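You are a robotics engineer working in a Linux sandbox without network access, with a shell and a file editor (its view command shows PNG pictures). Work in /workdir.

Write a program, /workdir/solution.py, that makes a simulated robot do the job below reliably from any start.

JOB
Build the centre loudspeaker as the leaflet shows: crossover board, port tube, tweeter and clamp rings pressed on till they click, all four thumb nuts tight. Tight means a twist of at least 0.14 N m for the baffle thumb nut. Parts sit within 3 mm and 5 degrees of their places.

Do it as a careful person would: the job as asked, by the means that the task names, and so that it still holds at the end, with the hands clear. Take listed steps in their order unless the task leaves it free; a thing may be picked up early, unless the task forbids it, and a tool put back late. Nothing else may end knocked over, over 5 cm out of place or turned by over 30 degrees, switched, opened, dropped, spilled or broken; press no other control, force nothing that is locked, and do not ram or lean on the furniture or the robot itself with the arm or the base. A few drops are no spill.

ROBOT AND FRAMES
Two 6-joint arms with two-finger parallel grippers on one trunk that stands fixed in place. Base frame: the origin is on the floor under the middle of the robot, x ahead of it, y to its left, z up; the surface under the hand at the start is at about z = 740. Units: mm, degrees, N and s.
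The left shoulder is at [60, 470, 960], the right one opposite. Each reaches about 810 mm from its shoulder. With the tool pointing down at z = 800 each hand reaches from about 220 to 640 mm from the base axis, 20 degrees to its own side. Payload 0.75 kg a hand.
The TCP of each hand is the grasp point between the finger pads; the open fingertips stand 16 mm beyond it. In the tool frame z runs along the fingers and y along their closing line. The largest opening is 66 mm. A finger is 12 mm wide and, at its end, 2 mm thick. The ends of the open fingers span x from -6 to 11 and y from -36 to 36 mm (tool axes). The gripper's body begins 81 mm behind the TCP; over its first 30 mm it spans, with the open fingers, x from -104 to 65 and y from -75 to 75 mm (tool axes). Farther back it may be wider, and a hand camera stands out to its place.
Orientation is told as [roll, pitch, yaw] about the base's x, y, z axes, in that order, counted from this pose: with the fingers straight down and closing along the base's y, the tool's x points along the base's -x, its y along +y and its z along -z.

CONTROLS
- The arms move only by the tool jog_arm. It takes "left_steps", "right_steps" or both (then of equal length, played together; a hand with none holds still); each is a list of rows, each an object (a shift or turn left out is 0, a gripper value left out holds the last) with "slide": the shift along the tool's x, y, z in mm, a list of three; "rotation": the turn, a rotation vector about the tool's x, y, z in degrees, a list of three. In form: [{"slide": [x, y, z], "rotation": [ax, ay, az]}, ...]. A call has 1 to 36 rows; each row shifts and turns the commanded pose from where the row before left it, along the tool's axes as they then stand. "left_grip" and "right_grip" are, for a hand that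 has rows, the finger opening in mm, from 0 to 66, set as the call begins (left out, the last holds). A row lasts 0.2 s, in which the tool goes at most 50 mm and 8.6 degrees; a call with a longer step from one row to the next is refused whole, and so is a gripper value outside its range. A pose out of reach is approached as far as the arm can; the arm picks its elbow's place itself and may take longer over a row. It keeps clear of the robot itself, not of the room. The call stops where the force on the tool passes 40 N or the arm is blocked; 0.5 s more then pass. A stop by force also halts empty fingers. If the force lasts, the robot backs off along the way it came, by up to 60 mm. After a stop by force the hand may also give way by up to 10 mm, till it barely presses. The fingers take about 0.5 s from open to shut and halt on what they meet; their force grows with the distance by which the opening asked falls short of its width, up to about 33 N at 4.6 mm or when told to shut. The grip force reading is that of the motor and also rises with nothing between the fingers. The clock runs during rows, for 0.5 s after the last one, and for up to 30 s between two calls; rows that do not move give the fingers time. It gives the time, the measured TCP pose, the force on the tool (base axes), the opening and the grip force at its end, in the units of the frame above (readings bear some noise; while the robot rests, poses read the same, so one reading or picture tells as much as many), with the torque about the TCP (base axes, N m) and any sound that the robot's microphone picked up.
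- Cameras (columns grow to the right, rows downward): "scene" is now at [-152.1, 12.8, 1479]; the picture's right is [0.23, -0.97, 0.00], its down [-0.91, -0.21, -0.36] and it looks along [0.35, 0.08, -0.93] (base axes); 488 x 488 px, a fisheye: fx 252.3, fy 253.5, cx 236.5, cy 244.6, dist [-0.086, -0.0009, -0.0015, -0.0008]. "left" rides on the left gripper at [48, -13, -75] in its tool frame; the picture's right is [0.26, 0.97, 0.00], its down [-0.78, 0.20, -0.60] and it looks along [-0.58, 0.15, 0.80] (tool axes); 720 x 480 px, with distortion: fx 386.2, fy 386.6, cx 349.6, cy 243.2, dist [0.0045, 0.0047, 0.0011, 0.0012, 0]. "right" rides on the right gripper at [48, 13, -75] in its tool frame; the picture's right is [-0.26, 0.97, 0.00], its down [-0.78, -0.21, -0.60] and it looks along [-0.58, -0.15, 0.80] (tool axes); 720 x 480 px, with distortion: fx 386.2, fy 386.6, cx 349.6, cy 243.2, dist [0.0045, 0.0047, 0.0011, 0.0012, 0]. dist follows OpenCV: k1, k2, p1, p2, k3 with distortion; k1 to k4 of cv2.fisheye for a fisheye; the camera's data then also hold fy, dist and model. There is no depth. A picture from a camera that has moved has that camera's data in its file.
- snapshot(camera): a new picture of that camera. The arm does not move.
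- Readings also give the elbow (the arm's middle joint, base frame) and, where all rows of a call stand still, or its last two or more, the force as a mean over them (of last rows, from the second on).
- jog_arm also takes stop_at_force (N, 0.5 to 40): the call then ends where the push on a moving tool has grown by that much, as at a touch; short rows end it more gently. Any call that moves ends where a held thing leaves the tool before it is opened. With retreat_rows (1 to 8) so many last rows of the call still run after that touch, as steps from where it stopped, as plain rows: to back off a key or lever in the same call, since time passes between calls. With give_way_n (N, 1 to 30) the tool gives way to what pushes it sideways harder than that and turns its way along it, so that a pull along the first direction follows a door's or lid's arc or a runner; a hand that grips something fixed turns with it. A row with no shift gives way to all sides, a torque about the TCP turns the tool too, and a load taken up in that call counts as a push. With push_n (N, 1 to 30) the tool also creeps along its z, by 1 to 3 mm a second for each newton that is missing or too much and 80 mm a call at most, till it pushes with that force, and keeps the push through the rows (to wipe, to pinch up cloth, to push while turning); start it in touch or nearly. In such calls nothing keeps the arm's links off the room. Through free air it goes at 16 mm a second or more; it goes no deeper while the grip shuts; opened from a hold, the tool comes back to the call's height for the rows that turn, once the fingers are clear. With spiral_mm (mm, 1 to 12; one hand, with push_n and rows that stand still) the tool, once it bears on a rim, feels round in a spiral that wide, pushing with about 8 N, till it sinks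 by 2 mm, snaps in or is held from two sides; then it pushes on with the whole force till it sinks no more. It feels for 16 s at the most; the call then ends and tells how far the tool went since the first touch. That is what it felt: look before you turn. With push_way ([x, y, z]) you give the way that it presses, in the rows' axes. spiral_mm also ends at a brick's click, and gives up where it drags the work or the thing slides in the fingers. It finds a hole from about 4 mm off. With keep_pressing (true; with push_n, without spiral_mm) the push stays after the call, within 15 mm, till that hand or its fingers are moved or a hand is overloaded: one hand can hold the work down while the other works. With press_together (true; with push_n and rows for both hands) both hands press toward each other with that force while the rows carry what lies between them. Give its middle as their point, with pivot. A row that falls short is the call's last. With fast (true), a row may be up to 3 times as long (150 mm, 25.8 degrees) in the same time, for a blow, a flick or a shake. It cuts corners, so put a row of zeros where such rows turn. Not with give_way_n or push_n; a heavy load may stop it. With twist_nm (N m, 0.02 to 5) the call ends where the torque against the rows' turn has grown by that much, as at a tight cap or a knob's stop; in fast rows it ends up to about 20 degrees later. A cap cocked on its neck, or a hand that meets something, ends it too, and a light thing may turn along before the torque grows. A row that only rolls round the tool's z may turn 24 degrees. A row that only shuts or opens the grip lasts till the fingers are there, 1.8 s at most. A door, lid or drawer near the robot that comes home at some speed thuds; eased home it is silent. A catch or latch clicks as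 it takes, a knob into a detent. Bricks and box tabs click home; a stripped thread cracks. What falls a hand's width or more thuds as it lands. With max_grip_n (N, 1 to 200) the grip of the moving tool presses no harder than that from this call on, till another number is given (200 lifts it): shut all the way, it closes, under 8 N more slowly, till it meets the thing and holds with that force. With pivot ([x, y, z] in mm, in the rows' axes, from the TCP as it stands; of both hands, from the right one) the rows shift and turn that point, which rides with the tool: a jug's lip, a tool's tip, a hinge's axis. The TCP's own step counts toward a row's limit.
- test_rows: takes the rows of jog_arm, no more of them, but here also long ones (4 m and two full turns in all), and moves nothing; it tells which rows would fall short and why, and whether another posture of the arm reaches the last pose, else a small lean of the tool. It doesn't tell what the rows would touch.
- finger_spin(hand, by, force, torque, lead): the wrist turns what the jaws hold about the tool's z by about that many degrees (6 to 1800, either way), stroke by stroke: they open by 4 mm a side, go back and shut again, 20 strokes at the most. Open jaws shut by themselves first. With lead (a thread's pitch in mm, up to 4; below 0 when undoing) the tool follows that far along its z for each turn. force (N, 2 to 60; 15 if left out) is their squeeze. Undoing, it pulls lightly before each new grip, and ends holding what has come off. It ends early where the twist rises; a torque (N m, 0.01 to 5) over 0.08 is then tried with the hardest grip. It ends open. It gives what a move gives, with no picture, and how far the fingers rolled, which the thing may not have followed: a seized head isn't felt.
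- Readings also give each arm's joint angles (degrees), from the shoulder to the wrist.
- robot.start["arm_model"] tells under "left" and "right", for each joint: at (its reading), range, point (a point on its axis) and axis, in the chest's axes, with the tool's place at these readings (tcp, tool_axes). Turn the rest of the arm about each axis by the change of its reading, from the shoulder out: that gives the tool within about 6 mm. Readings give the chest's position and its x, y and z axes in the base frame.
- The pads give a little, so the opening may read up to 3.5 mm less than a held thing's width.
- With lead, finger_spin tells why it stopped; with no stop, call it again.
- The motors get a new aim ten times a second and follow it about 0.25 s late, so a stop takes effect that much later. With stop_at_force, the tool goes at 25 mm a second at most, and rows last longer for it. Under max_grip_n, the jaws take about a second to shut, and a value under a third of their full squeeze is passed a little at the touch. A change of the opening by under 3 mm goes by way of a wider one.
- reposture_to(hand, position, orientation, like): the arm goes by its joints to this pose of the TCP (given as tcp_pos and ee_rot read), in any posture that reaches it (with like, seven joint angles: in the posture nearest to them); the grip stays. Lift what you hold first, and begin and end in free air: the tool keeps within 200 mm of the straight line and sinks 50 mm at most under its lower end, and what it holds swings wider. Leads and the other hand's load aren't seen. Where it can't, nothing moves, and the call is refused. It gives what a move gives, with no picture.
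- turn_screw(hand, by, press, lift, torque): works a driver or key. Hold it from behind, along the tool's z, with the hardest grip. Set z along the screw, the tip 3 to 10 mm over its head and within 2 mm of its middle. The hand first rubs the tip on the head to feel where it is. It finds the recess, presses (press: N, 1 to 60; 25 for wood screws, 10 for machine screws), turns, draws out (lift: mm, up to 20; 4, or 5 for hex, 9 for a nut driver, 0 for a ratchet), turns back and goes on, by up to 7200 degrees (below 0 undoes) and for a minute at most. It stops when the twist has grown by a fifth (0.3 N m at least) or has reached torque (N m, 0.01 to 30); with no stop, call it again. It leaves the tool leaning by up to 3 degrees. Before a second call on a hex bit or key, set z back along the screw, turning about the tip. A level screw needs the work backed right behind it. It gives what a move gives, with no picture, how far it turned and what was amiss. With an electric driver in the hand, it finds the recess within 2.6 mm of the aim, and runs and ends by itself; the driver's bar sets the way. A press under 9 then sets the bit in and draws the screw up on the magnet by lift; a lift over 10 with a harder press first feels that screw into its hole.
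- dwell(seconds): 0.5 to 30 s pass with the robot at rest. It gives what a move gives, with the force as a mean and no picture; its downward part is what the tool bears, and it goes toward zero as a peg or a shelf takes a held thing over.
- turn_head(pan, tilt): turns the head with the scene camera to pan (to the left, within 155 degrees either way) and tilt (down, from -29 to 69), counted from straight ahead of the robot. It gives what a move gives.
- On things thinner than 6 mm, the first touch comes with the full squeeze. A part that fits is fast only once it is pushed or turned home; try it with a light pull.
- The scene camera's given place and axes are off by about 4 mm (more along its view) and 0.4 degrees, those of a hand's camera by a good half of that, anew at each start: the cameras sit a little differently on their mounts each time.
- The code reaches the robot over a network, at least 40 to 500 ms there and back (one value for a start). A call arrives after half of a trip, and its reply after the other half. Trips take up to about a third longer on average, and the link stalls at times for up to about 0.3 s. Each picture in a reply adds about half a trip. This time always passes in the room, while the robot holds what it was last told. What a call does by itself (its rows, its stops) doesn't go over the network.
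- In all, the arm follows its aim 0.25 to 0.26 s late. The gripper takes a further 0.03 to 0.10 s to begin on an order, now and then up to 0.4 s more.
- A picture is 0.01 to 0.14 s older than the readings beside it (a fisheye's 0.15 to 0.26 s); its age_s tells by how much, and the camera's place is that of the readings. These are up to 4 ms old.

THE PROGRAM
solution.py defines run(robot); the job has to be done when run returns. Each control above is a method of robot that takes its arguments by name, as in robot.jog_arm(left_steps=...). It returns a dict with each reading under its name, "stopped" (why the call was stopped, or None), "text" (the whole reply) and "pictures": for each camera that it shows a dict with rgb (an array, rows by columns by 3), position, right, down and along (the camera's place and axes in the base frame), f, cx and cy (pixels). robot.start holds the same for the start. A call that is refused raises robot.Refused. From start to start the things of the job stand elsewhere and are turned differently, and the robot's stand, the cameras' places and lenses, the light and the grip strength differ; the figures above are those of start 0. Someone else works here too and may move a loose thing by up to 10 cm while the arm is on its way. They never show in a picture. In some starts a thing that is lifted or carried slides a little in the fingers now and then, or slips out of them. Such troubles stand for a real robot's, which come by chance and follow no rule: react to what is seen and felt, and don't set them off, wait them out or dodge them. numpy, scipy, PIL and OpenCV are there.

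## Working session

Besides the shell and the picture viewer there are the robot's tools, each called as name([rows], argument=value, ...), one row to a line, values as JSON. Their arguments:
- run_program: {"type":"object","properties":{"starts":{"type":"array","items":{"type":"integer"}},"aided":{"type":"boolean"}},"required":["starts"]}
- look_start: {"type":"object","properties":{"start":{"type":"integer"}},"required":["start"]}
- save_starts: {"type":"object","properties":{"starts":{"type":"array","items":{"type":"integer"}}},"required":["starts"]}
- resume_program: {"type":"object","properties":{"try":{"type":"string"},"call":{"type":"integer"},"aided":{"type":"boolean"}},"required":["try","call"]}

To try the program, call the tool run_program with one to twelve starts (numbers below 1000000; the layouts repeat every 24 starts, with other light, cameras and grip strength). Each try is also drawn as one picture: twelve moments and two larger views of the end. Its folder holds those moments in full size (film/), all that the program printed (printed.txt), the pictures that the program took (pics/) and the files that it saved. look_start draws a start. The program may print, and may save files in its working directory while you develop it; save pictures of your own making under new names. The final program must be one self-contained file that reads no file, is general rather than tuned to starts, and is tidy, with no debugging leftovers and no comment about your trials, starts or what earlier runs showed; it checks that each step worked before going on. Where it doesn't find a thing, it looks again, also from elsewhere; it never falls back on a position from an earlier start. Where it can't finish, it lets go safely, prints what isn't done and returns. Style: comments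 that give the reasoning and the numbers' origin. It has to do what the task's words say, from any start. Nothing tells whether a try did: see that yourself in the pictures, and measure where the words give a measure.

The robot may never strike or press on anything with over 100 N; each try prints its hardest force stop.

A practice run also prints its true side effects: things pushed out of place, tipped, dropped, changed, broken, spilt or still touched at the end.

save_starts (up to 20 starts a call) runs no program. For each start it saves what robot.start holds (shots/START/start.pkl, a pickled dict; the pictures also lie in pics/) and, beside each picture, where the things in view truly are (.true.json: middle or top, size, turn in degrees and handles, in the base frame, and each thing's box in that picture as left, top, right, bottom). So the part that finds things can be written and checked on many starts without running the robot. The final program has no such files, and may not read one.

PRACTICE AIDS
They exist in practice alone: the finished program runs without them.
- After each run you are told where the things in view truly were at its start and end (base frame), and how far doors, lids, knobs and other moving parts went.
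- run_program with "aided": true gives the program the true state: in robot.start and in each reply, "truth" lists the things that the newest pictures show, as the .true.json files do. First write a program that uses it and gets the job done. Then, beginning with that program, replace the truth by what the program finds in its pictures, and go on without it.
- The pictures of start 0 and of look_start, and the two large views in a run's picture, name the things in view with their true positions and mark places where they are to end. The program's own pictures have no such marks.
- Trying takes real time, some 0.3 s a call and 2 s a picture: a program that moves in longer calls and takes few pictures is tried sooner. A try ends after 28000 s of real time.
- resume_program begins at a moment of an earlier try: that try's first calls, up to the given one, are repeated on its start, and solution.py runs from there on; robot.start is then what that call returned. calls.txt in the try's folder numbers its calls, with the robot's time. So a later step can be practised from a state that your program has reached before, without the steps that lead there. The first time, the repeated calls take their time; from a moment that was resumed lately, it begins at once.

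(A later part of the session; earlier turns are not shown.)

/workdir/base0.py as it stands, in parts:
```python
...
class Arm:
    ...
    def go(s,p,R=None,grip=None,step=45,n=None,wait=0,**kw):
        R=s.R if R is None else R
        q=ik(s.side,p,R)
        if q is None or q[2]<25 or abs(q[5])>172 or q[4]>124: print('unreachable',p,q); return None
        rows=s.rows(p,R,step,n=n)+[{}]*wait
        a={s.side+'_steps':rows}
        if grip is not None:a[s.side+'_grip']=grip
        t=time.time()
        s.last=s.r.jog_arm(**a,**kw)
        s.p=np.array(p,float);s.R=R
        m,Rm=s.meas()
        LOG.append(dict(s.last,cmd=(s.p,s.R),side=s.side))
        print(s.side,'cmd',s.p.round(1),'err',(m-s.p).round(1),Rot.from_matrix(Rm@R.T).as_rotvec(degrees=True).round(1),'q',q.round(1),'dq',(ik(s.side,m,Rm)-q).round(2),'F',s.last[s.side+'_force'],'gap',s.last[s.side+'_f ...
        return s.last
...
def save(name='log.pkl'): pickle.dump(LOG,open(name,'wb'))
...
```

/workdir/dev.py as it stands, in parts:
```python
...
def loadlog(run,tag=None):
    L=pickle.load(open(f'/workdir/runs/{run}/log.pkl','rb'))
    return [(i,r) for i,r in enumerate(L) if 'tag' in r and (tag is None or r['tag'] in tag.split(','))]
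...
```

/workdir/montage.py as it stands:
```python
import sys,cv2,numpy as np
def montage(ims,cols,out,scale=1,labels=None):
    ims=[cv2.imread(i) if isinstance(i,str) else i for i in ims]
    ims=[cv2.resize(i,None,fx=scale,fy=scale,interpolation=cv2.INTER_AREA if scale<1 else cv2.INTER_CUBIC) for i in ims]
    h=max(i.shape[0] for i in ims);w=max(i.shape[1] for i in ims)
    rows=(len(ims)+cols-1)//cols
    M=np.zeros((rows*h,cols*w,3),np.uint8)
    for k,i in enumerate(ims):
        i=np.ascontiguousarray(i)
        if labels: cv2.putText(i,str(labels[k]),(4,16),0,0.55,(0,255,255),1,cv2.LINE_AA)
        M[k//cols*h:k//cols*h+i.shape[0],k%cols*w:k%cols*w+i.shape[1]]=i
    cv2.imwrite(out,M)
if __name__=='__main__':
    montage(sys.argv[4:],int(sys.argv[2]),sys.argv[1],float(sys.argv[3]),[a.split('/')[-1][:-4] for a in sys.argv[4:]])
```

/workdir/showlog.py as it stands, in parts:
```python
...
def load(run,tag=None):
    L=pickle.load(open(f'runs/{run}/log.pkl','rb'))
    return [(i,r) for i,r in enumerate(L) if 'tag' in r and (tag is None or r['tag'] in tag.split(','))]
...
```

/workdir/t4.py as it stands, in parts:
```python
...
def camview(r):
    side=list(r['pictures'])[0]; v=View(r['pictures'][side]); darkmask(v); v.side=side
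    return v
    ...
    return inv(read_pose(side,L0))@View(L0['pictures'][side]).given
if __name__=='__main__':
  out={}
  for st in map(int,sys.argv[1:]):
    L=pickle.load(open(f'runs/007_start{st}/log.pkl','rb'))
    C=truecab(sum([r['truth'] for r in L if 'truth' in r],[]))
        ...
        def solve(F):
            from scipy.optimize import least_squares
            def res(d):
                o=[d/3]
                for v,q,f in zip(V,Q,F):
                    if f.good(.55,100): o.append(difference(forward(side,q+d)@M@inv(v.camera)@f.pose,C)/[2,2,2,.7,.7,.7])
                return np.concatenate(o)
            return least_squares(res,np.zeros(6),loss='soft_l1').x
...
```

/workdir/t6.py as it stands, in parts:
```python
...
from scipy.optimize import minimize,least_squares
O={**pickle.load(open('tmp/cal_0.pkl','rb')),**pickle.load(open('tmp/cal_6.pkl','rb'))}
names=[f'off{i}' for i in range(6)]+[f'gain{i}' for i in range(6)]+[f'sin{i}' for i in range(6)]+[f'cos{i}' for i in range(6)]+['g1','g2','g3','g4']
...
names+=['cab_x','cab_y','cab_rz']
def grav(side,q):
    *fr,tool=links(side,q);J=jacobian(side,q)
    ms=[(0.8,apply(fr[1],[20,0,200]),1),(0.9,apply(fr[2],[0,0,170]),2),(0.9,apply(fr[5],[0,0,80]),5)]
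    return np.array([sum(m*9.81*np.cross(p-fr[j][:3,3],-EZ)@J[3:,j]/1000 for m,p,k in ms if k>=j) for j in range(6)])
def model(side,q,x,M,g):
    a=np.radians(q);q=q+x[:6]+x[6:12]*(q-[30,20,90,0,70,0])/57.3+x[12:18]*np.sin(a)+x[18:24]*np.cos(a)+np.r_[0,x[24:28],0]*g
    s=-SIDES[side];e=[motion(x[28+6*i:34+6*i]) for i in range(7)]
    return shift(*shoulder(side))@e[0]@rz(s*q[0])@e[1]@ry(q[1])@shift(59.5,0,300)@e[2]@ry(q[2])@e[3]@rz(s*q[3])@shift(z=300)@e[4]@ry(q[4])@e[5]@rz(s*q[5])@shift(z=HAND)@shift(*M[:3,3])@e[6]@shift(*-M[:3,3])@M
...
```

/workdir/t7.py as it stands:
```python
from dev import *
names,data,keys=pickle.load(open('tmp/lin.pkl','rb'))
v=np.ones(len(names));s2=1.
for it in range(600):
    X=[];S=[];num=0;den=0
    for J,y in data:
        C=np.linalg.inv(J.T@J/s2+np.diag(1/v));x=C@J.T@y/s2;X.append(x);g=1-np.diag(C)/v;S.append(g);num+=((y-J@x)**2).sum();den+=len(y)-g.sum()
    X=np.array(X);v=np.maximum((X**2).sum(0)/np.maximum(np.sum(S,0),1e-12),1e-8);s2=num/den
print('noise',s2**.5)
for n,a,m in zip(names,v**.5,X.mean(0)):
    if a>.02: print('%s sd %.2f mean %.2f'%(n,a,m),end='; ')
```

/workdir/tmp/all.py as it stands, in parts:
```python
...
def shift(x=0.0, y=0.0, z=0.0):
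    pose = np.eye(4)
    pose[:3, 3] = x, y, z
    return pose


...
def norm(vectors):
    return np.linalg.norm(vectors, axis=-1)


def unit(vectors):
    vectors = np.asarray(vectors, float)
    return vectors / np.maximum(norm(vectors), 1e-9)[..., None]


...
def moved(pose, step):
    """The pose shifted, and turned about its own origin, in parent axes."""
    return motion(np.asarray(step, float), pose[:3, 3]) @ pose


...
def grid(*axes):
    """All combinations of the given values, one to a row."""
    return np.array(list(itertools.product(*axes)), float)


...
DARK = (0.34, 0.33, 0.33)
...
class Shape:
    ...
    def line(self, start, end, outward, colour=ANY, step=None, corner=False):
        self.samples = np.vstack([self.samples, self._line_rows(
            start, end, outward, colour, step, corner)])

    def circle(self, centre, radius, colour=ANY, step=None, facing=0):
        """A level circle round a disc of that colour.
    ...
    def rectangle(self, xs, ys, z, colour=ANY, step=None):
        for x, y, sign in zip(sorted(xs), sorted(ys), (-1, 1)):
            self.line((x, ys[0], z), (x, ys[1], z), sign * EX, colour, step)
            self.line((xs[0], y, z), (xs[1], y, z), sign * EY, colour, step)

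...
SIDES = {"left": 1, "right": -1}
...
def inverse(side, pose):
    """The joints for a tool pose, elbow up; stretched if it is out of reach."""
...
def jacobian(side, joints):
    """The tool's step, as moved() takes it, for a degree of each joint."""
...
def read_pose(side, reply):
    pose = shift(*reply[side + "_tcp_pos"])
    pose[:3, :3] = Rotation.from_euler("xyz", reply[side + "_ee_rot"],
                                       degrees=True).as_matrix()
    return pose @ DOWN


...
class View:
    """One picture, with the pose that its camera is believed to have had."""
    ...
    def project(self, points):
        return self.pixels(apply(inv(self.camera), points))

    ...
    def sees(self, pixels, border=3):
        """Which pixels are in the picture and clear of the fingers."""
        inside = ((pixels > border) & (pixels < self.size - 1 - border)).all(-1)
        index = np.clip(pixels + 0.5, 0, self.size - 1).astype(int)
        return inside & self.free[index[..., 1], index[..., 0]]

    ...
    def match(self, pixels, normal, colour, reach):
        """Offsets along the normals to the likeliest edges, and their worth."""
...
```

View /workdir/tmp/m.png

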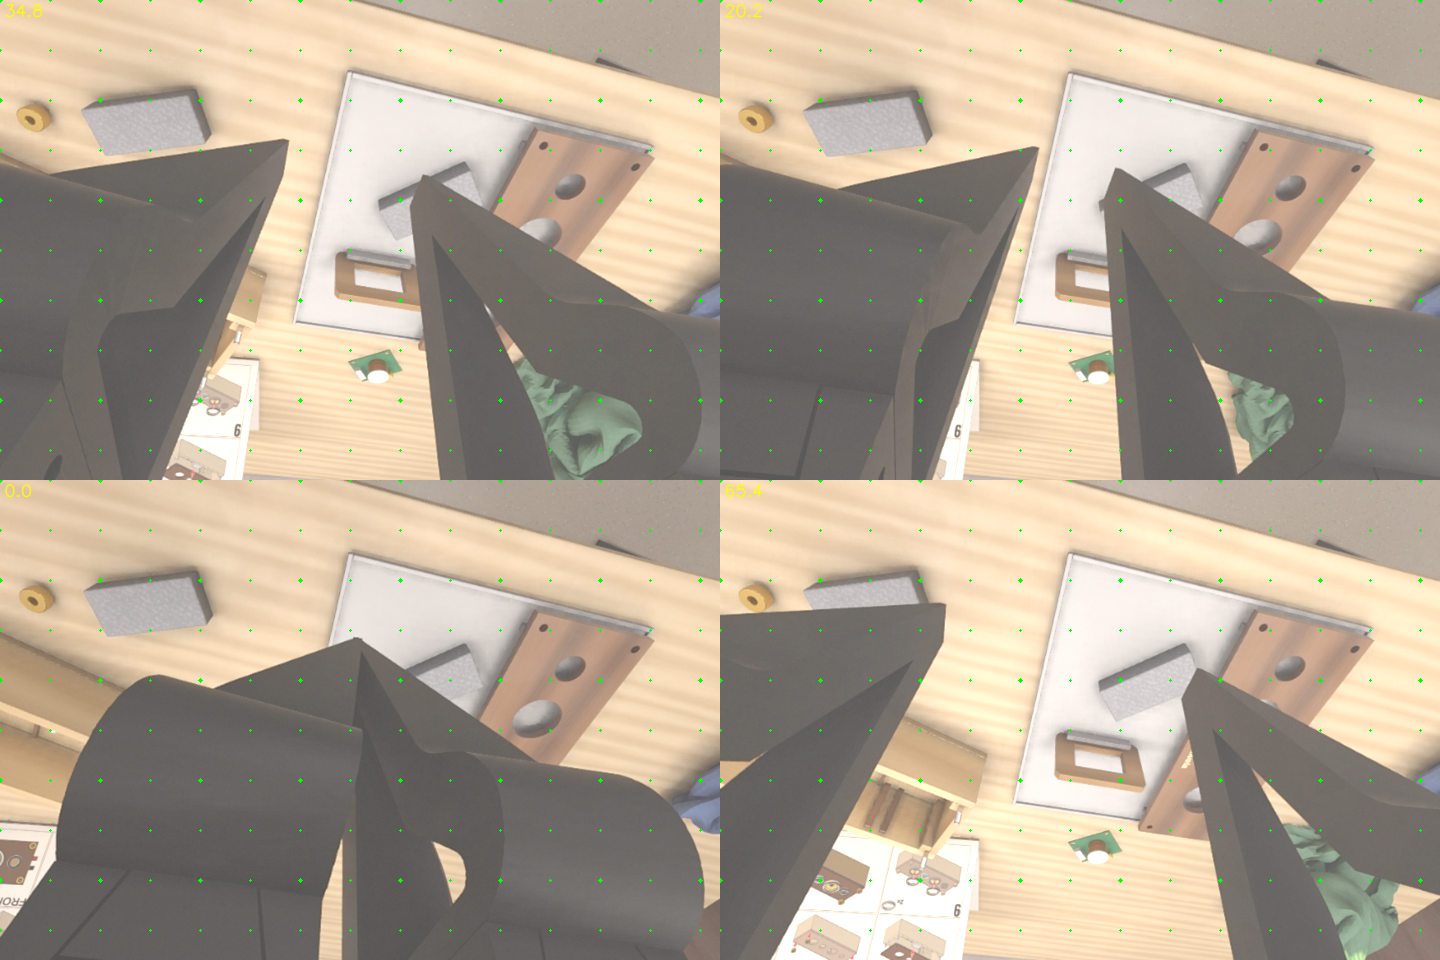

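View /workdir/tmp/m1.png

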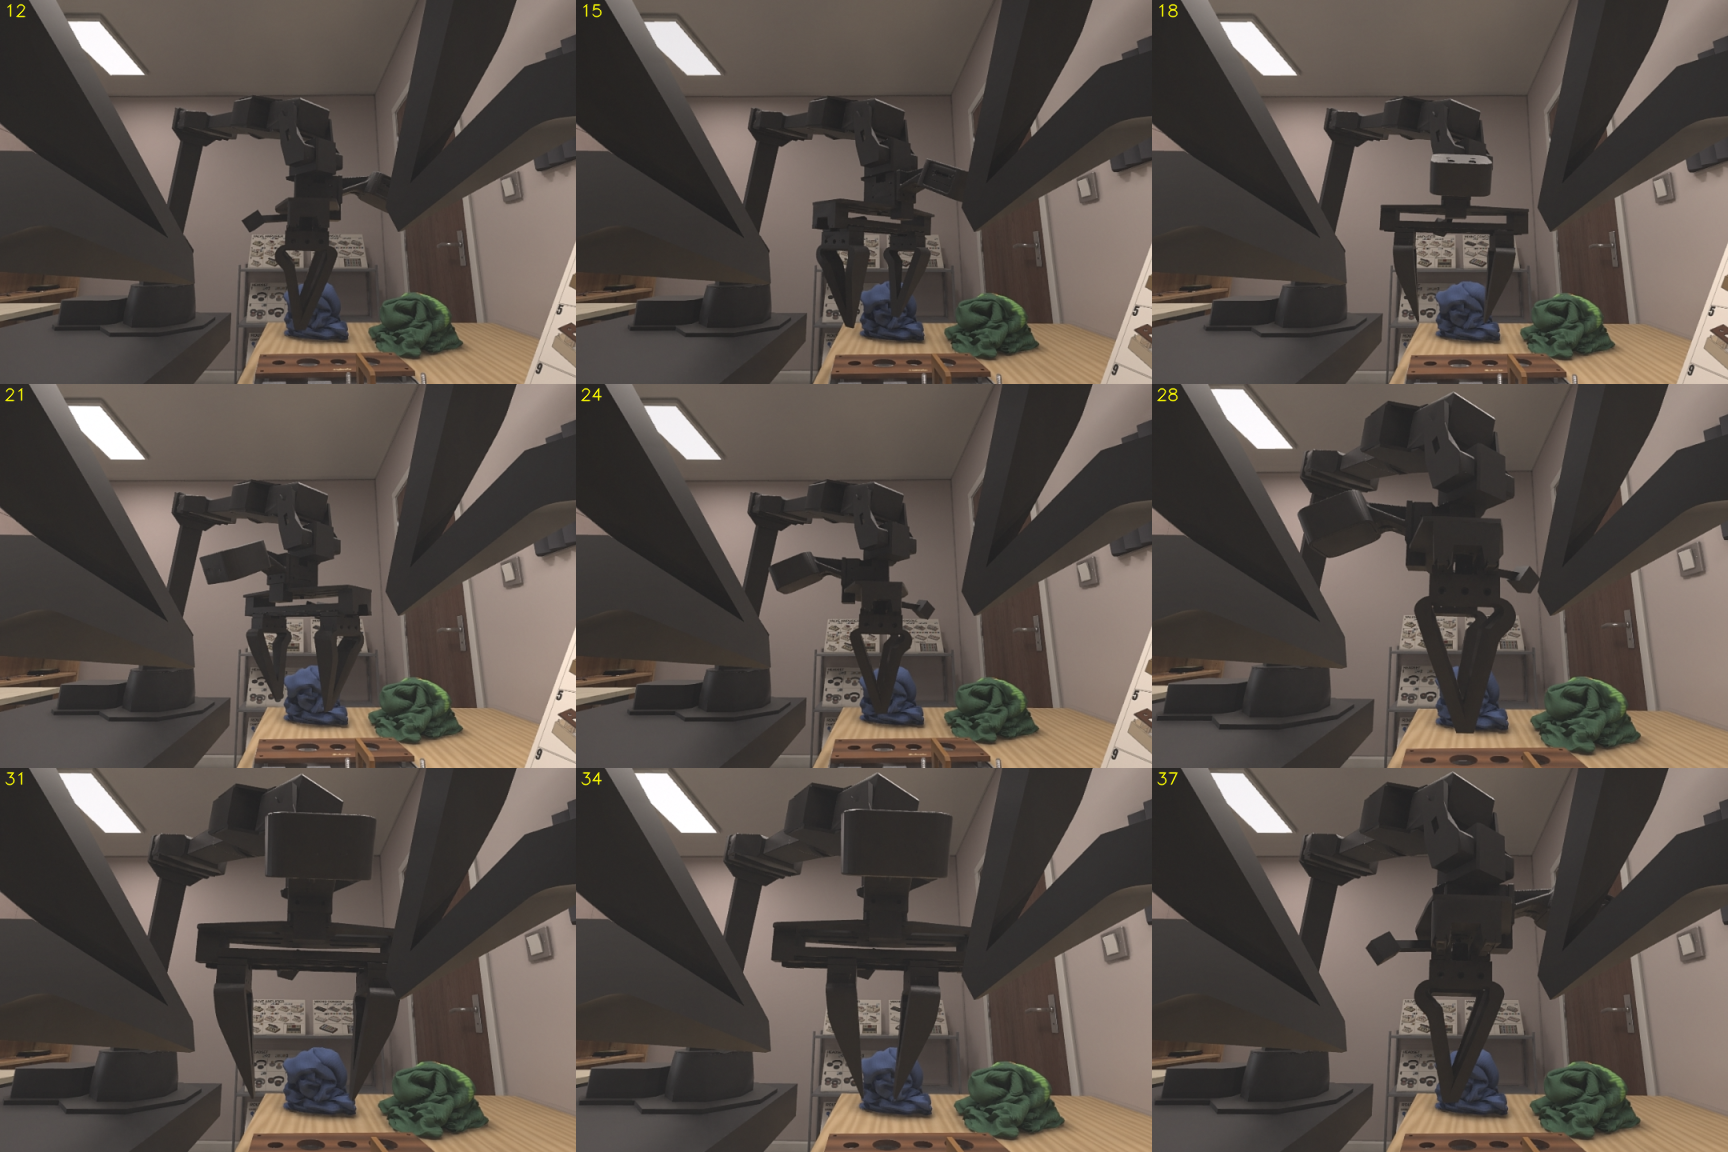

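```bash
cd /workdir; cat > t8.py <<'E'
from dev import *
from scipy.optimize import least_squares
exec(open('t7.py').read().split("print('noise'")[0])
O={**pickle.load(open('tmp/cal_0.pkl','rb')),**pickle.load(open('tmp/cal_6.pkl','rb'))}
N=names.index
MT={}
for k,x in zip(keys,X):
    e=x[N('tool_x'):N('tool_x')+6].copy();e[2]+=x[N('ro_z')];MT[k]=moved(O[k]['M'],e)
P0=dict(zt=16,xa=-6,xb=6,ti=0,to=2,xa2=-22,xb2=22,ri=3,ro=17,xo=6,xo2=22,xk=16,zk=-54,rk=10,k0=4,k1=19)
def parts(gap,zt,xa,xb,ti,to,xa2,xb2,ri,ro,xo,xo2,xk,zk,rk,k0,k1):
    blade=np.array([[xa,ti,zt],[xb,ti,zt],[xo,to,zt],[xa,to,zt],[xa2,ri,-45],[xb2,ri,-45],[xo2,ro,-45],[xa2,ro,-45]])
    a=np.radians(np.arange(0,360,10))
    kn=np.array([[xk+rk*np.cos(t),y,zk+rk*np.sin(t)] for t in a for y in(k0,k1)])
    return [(p+[0,gap/2,0])*[1,s,1] for s in(-1,1) for p in(blade,kn)]
def hulls(v,gap,P,d):
    out=[]
    for p in parts(gap,**P):
        px=v.project(p-d); out.append(px[cv2.convexHull(px.astype(np.float32),returnPoints=False)[:,0]])
    return out
def sd(H,pts):
    o=[]
    for h in H:
        n=unit((np.roll(h,-1,0)-h)[:,::-1]*(1,-1)); o.append((pts@n.T-(h*n).sum(1)).max(1))
    return np.min(o,0)
if __name__=='__main__':
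    items=[];K=[]
    for st in (0,3,5,6,7,8,9,11):
        for i,r in loadlog(f'007_start{st}','finger'):
            s=list(r['pictures'])[0]
            if (st,s) not in K:K.append((st,s))
            items.append((View(r['pictures'][s],MT[st,s]),r['read'][s+'_finger_gap'],K.index((st,s))))
    x=np.r_[list(P0.values()),np.zeros(3*len(K))];n=len(P0);x0=x.copy()
    un=lambda x:(dict(zip(P0,x[:n])),x[n:].reshape(-1,3))
    for reach in (25,12,6,3,2):
        P,d=un(x);E=[]
        for v,g,k in items:
            H=hulls(v,g,P,d[k]);pts=[];nn=[]
            for h in H:
                for a,b in zip(h,np.roll(h,-1,0)):
                    m=int(norm(b-a)/5)+1;t=(np.arange(m)[:,None]+.5)/m;pts.append(a+t*(b-a));nn.append(np.tile(unit((b-a)[::-1]*(1,-1)),(m,1)))
            pts=np.vstack(pts);nn=np.vstack(nn);keep=(sd(H,pts)>-.01)&v.sees(pts)&(pts[:,1]<360);pts=pts[keep];nn=nn[keep]
            off,w=v.match(pts,nn,np.tile(DARK,(len(pts),1)),reach);E.append((pts+off[:,None]*nn)[w>.9][::2])
        def res(x):
            P,d=un(x);return np.concatenate([sd(hulls(v,g,P,d[k]),e) for (v,g,k),e in zip(items,E)]+[d.ravel()*.5,(x[:n]-x0[:n])*.05])
        from scipy.sparse import lil_matrix
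        r=res(x);sp=np.zeros((len(r),len(x)),bool);sp[:,:n]=1;o=0
        for (v,g,k),e in zip(items,E): sp[o:o+len(e),n+3*k:n+3*k+3]=1;o+=len(e)
        sp[o:o+3*len(K),n:]=np.eye(3*len(K))
        from scipy.optimize._numdiff import approx_derivative
        for it in range(4):
            r=res(x);J=approx_derivative(res,x,sparsity=sp,method='2-point',abs_step=1e-4).toarray();w=1/(1+(r/(.3*reach))**2);w[o:]=1
            x=x-np.linalg.solve(J.T@(J*w[:,None]),J.T@(w*r))
        print(reach,np.median(abs(r)),{k:round(float(a),2) for k,a in un(x)[0].items()})
    P,d=un(x);print(d.T)
    ims=[]
    for v,g,k in [items[i] for i in (13,16,17,20)]:
        im=v.rgb[:,:,::-1].copy()
        for h in hulls(v,g,P,d[k]):cv2.polylines(im,[(h*16).astype(np.int32)],True,(255,255,0),1,cv2.LINE_AA,4)
        ims.append(im)
    montage(ims,2,'tmp/m.png')
E
time python3 t8.py
```

```text
25 46.307853436093296 {'zt': 7.6, 'xa': -2.1, 'xb': 7.71, 'ti': 0.52, 'to': 2.0, 'xa2': -18.35, 'xb2': -154.6, 'ri': 4.59, 'ro': 20.14, 'xo': 6.0, 'xo2': 49.54, 'xk': 61.24, 'zk': -50.55, 'rk': -34.08, 'k0': 5.3, 'k1': 14.46}Traceback (most recent call last):
  File "/workdir/t8.py", line 42, in <module>
    off,w=v.match(pts,nn,np.tile(DARK,(len(pts),1)),reach);E.append((pts+off[:,None]*nn)[w>.9][::2])
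          ~~~~~~~^^^^^^^^^^^^^^^^^^^^^^^^^^^^^^^^^^^^^^^^^
  File "/workdir/tmp/all.py", line 469, in match
    profile = profile + cv2.remap(
                        ~~~~~~~~~^
        self.smooth, where.astype(np.float32), None, cv2.INTER_LINEAR,
        ^^^^^^^^^^^^^^^^^^^^^^^^^^^^^^^^^^^^^^^^^^^^^^^^^^^^^^^^^^^^^^
        borderMode=cv2.BORDER_REPLICATE) / 3
        ^^^^^^^^^^^^^^^^^^^^^^^^^^^^^^^^
cv2.error: OpenCV(4.12.0) /io/opencv/modules/imgproc/src/imgwarp.cpp:1703: error: (-215:Assertion failed) !_map1.empty() in function 'remap'


real	0m6.794s
user	0m9.943s
sys	0m0.300s
```

View /workdir/tmp/m.png

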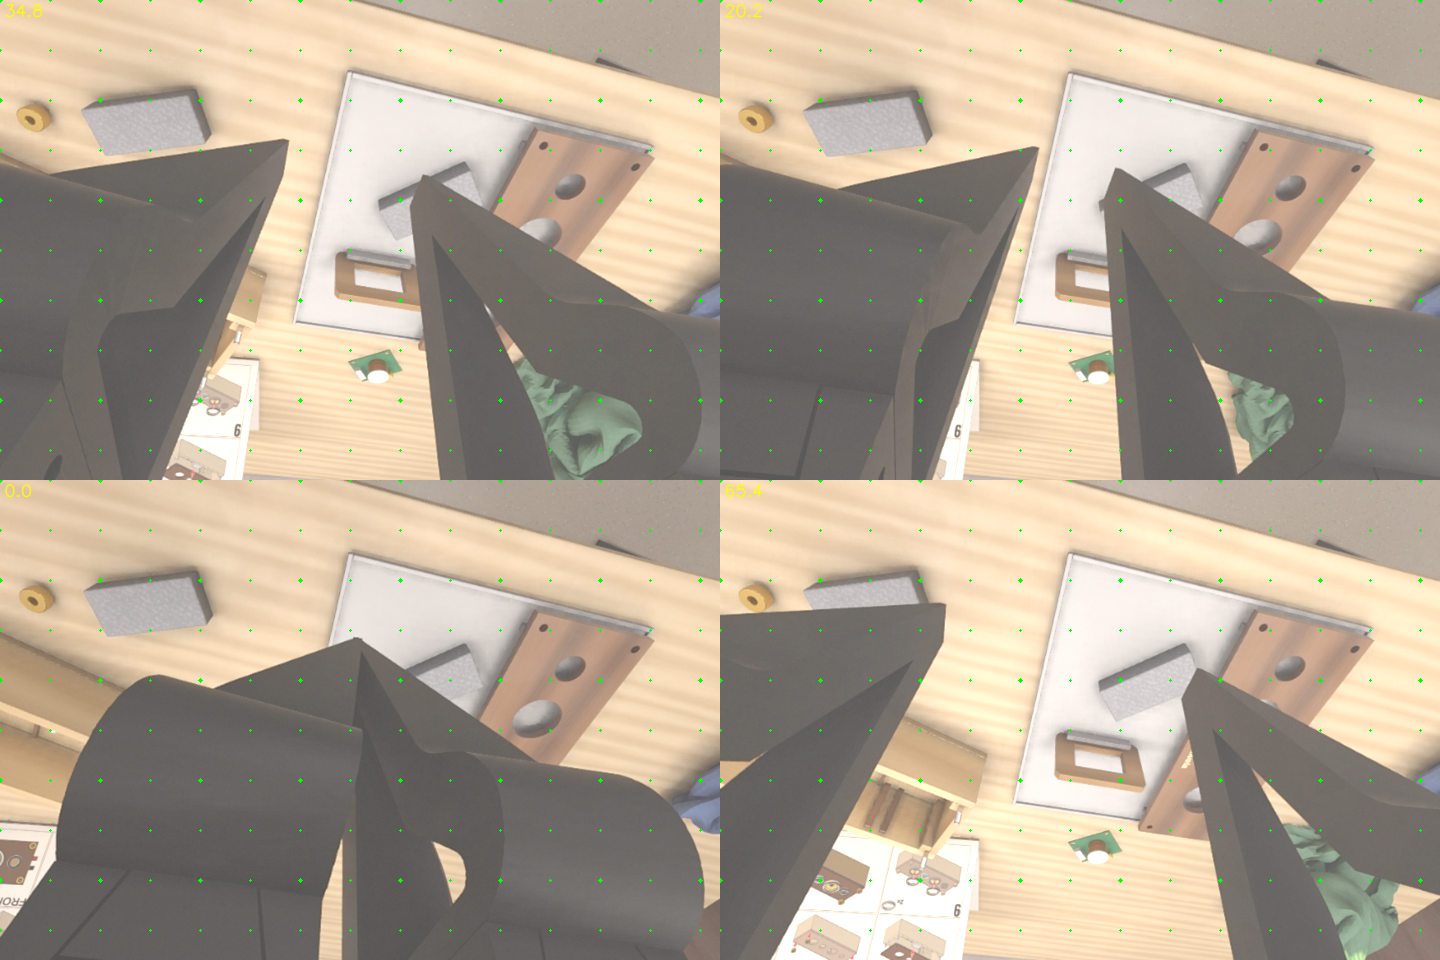

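```bash
cd /workdir; cat > t9.py <<'E'
from t8 import *
L=dict(loadlog('007_start3','finger'));v=View(L[64]['pictures']['left'],MT[3,'left'])
def tri(obs):
    r=least_squares(lambda p:np.concatenate([v.project(np.array([p[0],s*(p[1]+g/2),p[2]]))-px for s,g,px in obs]),[0,0,0.]);print(r.x,r.fun)
tri([(-1,65.4,(225,124)),(-1,34.8,(288,140)),(-1,20.2,(318,148)),(1,65.4,(477,189)),(1,34.8,(423,175)),(1,20.2,(396,168))])
tri([(-1,65.4,(223,161)),(-1,34.8,(283,175)),(1,65.4,(462,218)),(1,34.8,(410,206)),(1,20.2,(385,199))])
tri([(-1,65.4,(192,181)),(-1,34.8,(265,198)),(1,65.4,(493,249)),(1,34.8,(433,235)),(1,20.2,(402,229))])
tri([(-1,0,(362,250)),(1,0,(460,272)),(1,20.2,(560,294)),(-1,20.2,(245,222))])
def onz(px,z): 
    d=v.camera[:3,:3]@np.r_[(np.array(px)-v.centre)/v.focal,1];return v.camera[:3,3]+d*(z-v.camera[2,3])/d[2]
for z in (-25,-35,-45): print(z,[onz(p,z)-[0,g/2,0] for g,p in [(65.4,(514,480)),(34.8,(440,480)),(20.2,(402,480))]],onz((155,195),z),onz((630,297),z))
print(v.camera)
E
python3 t9.py
```

```text
[ 6.66  0.78 18.35] [ 2.11  1.43  0.69  0.84 -0.94 -0.07 -0.02 -1.11  1.08 -0.32  2.03  0.17]
[-3.08  0.67 18.11] [ 1.5   0.54 -0.12  0.32 -0.39 -0.49  1.04 -0.43  1.18  0.7 ]
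[ 0.38  2.56 -0.44] [ 2.05  0.6   0.01 -0.39 -0.46  0.02  0.47  0.66  2.28  0.06]
[ 24.28   6.06 -44.71] [-5.19 -1.29  9.74  0.89 -3.29 -2.43  9.39  4.82]
-25 [array([-60.4 ,  32.94, -25.  ]), array([-66.12,  27.28, -25.  ]), array([-69.06,  23.8 , -25.  ])] [ 11.77 -33.32 -25.  ] [ 12.08  48.42 -25.  ]
-35 [array([-39.07,  17.32, -35.  ]), array([-43.65,  15.85, -35.  ]), array([-46.  ,  14.52, -35.  ])] [ 18.7  -29.19 -35.  ] [ 18.94  36.24 -35.  ]
-45 [array([-17.75,   1.71, -45.  ]), array([-21.18,   4.42, -45.  ]), array([-22.95,   5.24, -45.  ])] [ 25.62 -25.05 -45.  ] [ 25.81  24.06 -45.  ]
[[  0.26  -0.78  -0.57  46.47]
 [  0.97   0.21   0.15 -12.61]
 [  0.    -0.59   0.8  -75.11]
 [  0.     0.     0.     1.  ]]
```

```bash
cd /workdir; python3 - <<'E'
s=open('t8.py').read()
s=s.replace("P0=dict(zt=16,xa=-6,xb=6,ti=0,to=2,xa2=-22,xb2=22,ri=3,ro=17,xo=6,xo2=22,xk=16,zk=-54,rk=10,k0=4,k1=19)","P0=dict(zt=18.2,xa=-3.1,xb=6.7,ti=.7,to=2.3,xa2=-21,xb2=21,ri=5,ro=23,xo=6.7,xo2=21,xk=19,zk=-53,rk=10,k0=6,k1=24.5)")
s=s.replace("(25,12,6,3,2)","(12,8,6,4,3,2)").replace("(x[:n]-x0[:n])*.05","(x[:n]-x0[:n])*1").replace("J.T@(J*w[:,None]),","J.T@(J*w[:,None])+20*np.eye(len(x)),")
open('t8.py','w').write(s)
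E
time python3 t8.py
```

```text
12 0.5688006375897601 {'zt': 16.04, 'xa': -1.31, 'xb': 8.8, 'ti': -0.06, 'to': 1.56, 'xa2': -23.16, 'xb2': 19.97, 'ri': 5.94, 'ro': 27.06, 'xo': 8.68, 'xo2': 21.15, 'xk': 17.52, 'zk': -51.49, 'rk': 10.99, 'k0': 5.93, 'k1': 24.67}
8 0.5203201648048825 {'zt': 15.8, 'xa': -1.17, 'xb': 8.86, 'ti': -0.11, 'to': 1.41, 'xa2': -23.11, 'xb2': 19.39, 'ri': 5.95, 'ro': 28.14, 'xo': 8.78, 'xo2': 20.91, 'xk': 17.36, 'zk': -51.32, 'rk': 11.12, 'k0': 6.12, 'k1': 24.66}
6 0.45413387531732496 {'zt': 15.7, 'xa': -1.22, 'xb': 8.89, 'ti': -0.08, 'to': 1.58, 'xa2': -23.07, 'xb2': 19.19, 'ri': 5.96, 'ro': 28.34, 'xo': 8.72, 'xo2': 20.8, 'xk': 17.29, 'zk': -51.28, 'rk': 11.07, 'k0': 6.32, 'k1': 24.76}
4 0.3900917260865526 {'zt': 15.72, 'xa': -1.26, 'xb': 8.86, 'ti': -0.06, 'to': 1.8, 'xa2': -23.07, 'xb2': 19.19, 'ri': 5.99, 'ro': 28.56, 'xo': 8.64, 'xo2': 20.71, 'xk': 17.02, 'zk': -51.11, 'rk': 11.16, 'k0': 6.46, 'k1': 24.9}
3 0.3390837726946927 {'zt': 15.69, 'xa': -1.27, 'xb': 8.86, 'ti': -0.05, 'to': 1.9, 'xa2': -23.09, 'xb2': 19.28, 'ri': 6.0, 'ro': 28.7, 'xo': 8.61, 'xo2': 20.65, 'xk': 16.74, 'zk': -50.99, 'rk': 11.28, 'k0': 6.59, 'k1': 25.0}
2 0.29032910911735854 {'zt': 15.66, 'xa': -1.28, 'xb': 8.88, 'ti': -0.05, 'to': 2.08, 'xa2': -23.08, 'xb2': 19.45, 'ri': 6.01, 'ro': 28.66, 'xo': 8.55, 'xo2': 20.66, 'xk': 16.56, 'zk': -50.91, 'rk': 11.36, 'k0': 6.68, 'k1': 25.07}
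[[ 1.21  0.7   0.98 -0.21 -0.47 -0.25  0.52 -0.6  -0.03 -0.38 -0.83 -0.37 -0.14  0.22 -0.38  0.06]
 [ 0.92  0.28  0.55 -0.29 -0.04 -0.61 -1.02 -1.05  0.6  -0.2  -0.21 -0.59  0.85  0.93 -0.59 -0.9 ]
 [-1.7  -1.02 -0.5   0.28 -1.24 -0.48 -2.39 -0.23 -0.81  0.13 -1.09 -0.3  -0.71 -0.63 -0.66 -0.47]]
real	0m22.624s
user	0m27.192s
sys	0m0.319s
```

View /workdir/tmp/m.png

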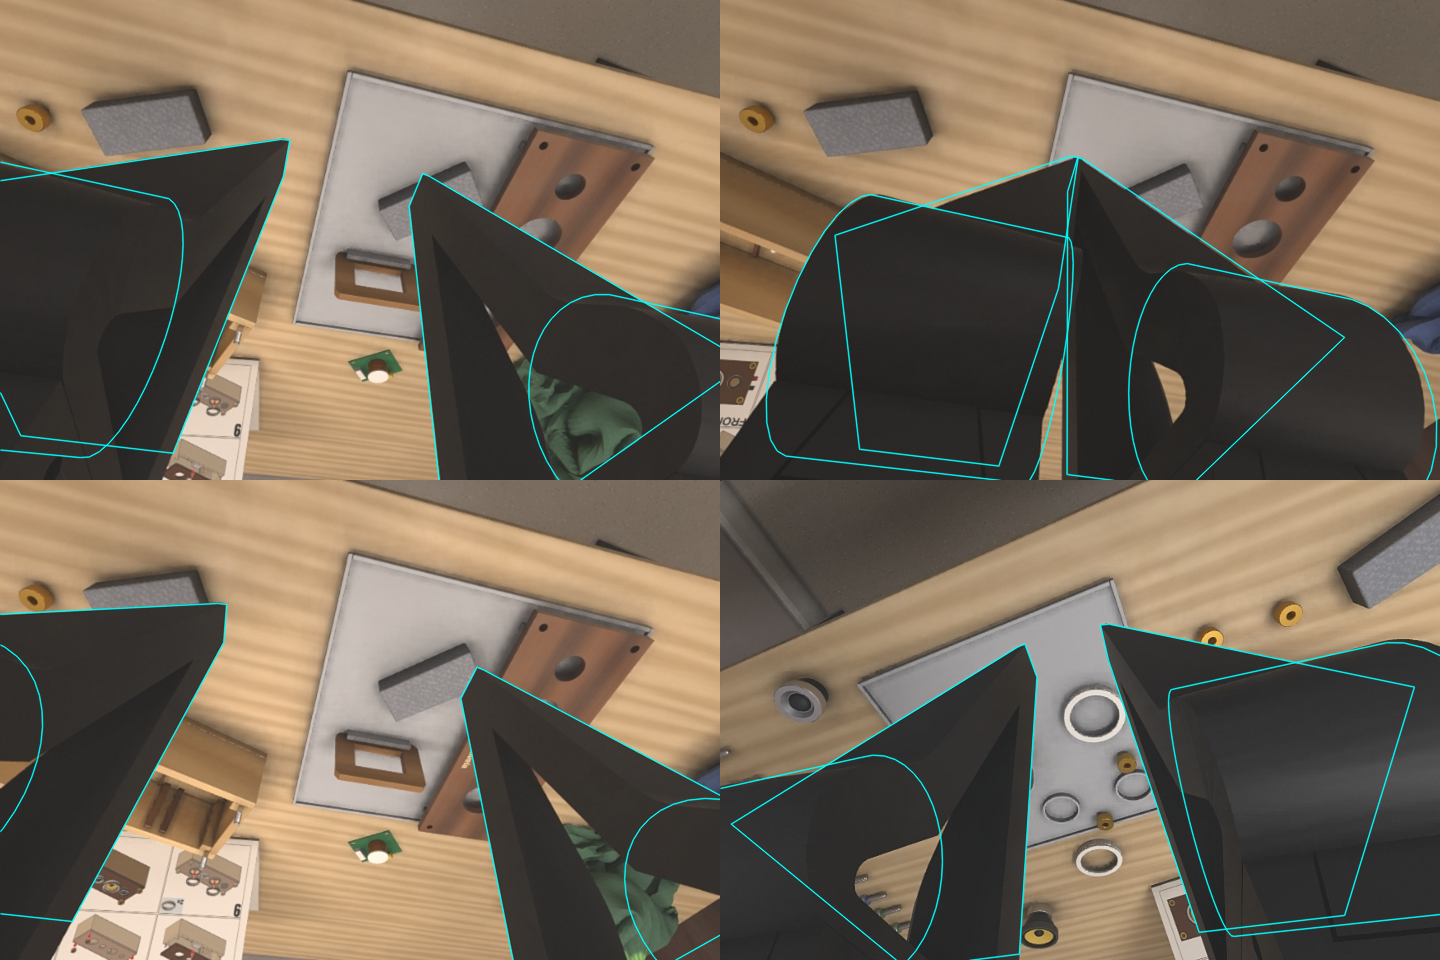

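```bash
cd /workdir; cat > t10.py <<'E'
from dev import *
import matplotlib; matplotlib.use('Agg'); import matplotlib.pyplot as plt
exec(open('t6.py').read().split("def grav")[1].split("def model")[0].join(["def grav",""]))
R=[]
for st in range(12):
    L=pickle.load(open(f'runs/007_start{st}/log.pkl','rb'));last={}
    for r in L:
        if 'cmd' not in r: continue
        s=r['side'];C=shift(*r['cmd'][0]);C[:3,:3]=r['cmd'][1];qc=inverse(s,C);q=inverse(s,read_pose(s,r))
        J=jacobian(s,q);tau=(np.degrees(J[:3]).T@r[s+'_force'])/1000+J[3:].T@r[s+'_moment']
        if s in last: R.append(np.r_[st,SIDES[s],q,qc-q,tau,q-last[s],grav(s,q)])
        last[s]=q
R=np.array(R);np.save('tmp/play.npy',R)
f,a=plt.subplots(2,6,figsize=(20,8))
for j in range(6):
    a[0,j].scatter(R[:,8+j],R[:,14+j],c=R[:,0],s=6,cmap='tab20');a[0,j].set_title('tau vs lag %d'%j);a[0,j].grid()
    a[1,j].scatter(R[:,26+j] if 0<j<5 else R[:,2+j],R[:,8+j],c=np.sign(R[:,20+j]),s=6,cmap='coolwarm');a[1,j].set_title('lag vs gravity');a[1,j].grid()
plt.tight_layout();plt.savefig('tmp/m.png',dpi=85)
E
python3 t10.py
```

```text
Traceback (most recent call last):
  File "/workdir/t10.py", line 2, in <module>
    import matplotlib; matplotlib.use('Agg'); import matplotlib.pyplot as plt
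    ^^^^^^^^^^^^^^^^^
ModuleNotFoundError: No module named 'matplotlib'
```

View /workdir/tmp/m.png

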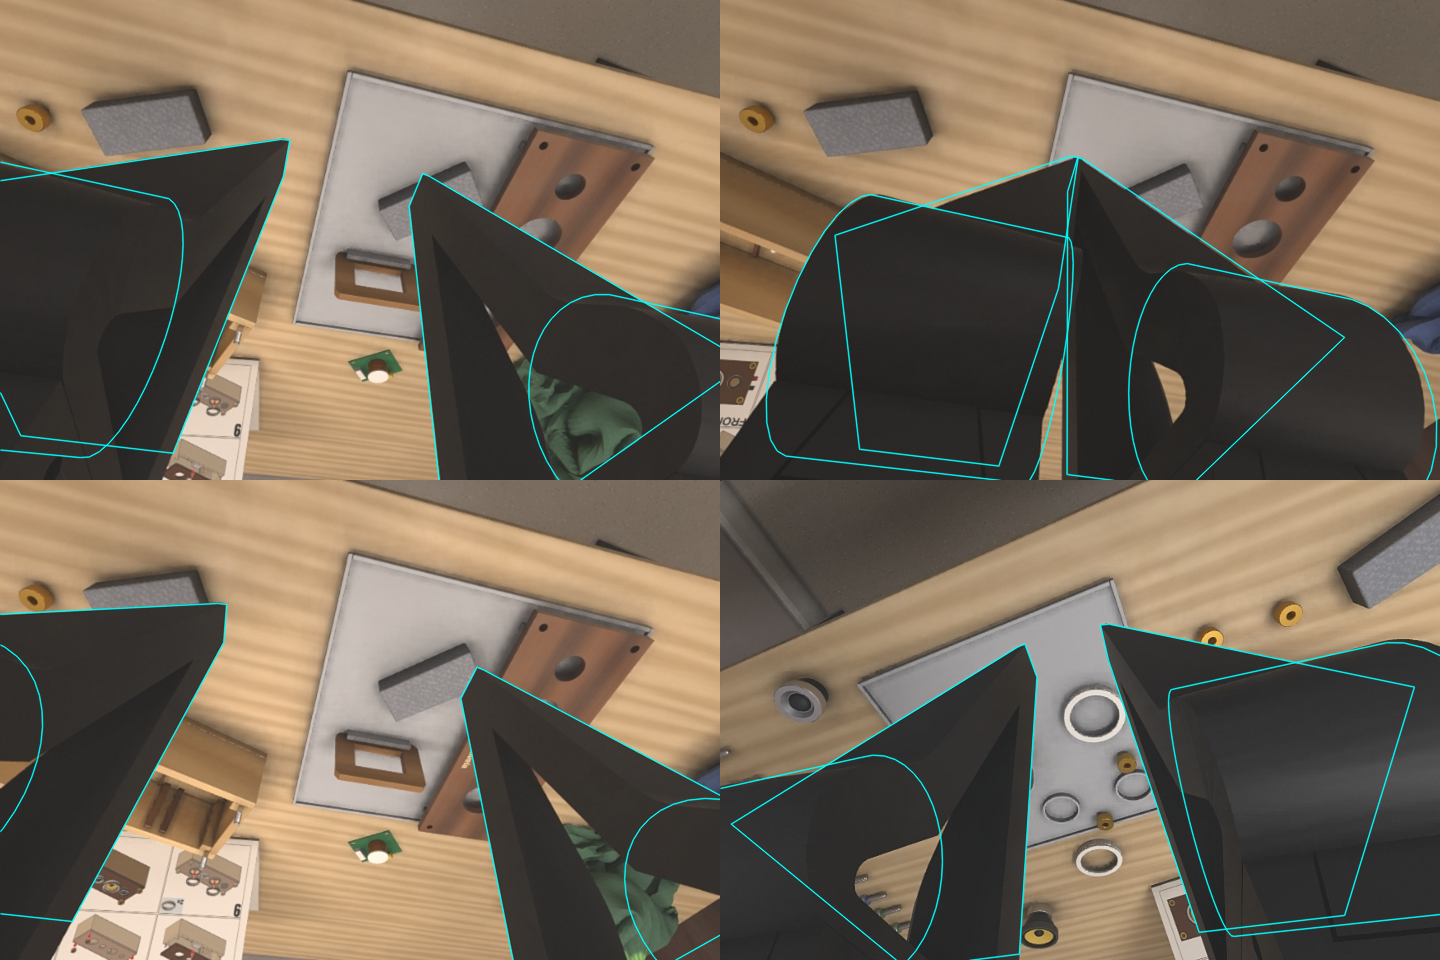

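```bash
cd /workdir; cat >> dev.py <<'E'
def scatter(x,y,c=None,title='',w=280,h=280):
    im=np.full((h,w,3),255,np.uint8);x0,x1,y0,y1=x.min(),x.max()+1e-9,y.min(),y.max()+1e-9
    f=lambda a,b:(int(10+(a-x0)/(x1-x0)*(w-20)),int(h-16-(b-y0)/(y1-y0)*(h-36)))
    cv2.line(im,f(0,y0),f(0,y1),(200,200,200));cv2.line(im,f(x0,0),f(x1,0),(200,200,200))
    cols=np.random.RandomState(3).randint(0,220,(40,3)).tolist();cols[:2]=[(255,0,0),(0,0,255)]
    for a,b,k in zip(x,y,np.zeros(len(x)) if c is None else c): cv2.circle(im,f(a,b),1,cols[int(k)],-1)
    cv2.putText(im,title+' y %.2f..%.2f'%(y0,y1),(4,12),0,.4,(0,0,0));cv2.putText(im,'x %.2f..%.2f'%(x0,x1),(4,h-3),0,.4,(0,0,0));cv2.rectangle(im,(0,0),(w,h),0)
    return im
E
python3 - <<'E'
s=open('/workdir/t10.py').read()
s=s.replace("import matplotlib; matplotlib.use('Agg'); import matplotlib.pyplot as plt\n","").split("f,a=plt")[0]
s+='''montage([scatter(R[:,8+j],R[:,14+j],R[:,0],'tau/lag') for j in range(6)]+[scatter(R[:,26+j] if 0<j<5 else R[:,2+j],R[:,8+j],R[:,20+j]>0,'lag/grav') for j in range(6)]+[scatter(R[:,26+j] if 0<j<5 else R[:,2+j],R[:,14+j],R[:,20+j]>0,'tau/grav') for j in range(6)],6,'tmp/p.png')
for j in range(6):
    A=np.c_[R[:,14+j],R[:,26+j],np.ones(len(R))];c=np.linalg.lstsq(A,R[:,8+j],rcond=1e-6)[0];print(j,c,(A@c-R[:,8+j]).std())
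'''
open('/workdir/t10.py','w').write(s)
E
python3 t10.py
```

```text
0 [-0.05  0.    0.08] 0.29046471094808873
1 [ 0.15 -0.01 -0.2 ] 0.884744807657896
2 [-0.1   0.41 -1.72] 0.4893037866997499
3 [ 0.01  0.68 -0.13] 0.4396135934651763
4 [ 0.02 -0.55  0.04] 0.38180445603438085
5 [-1.21  0.    0.13] 0.42269461297117644
```

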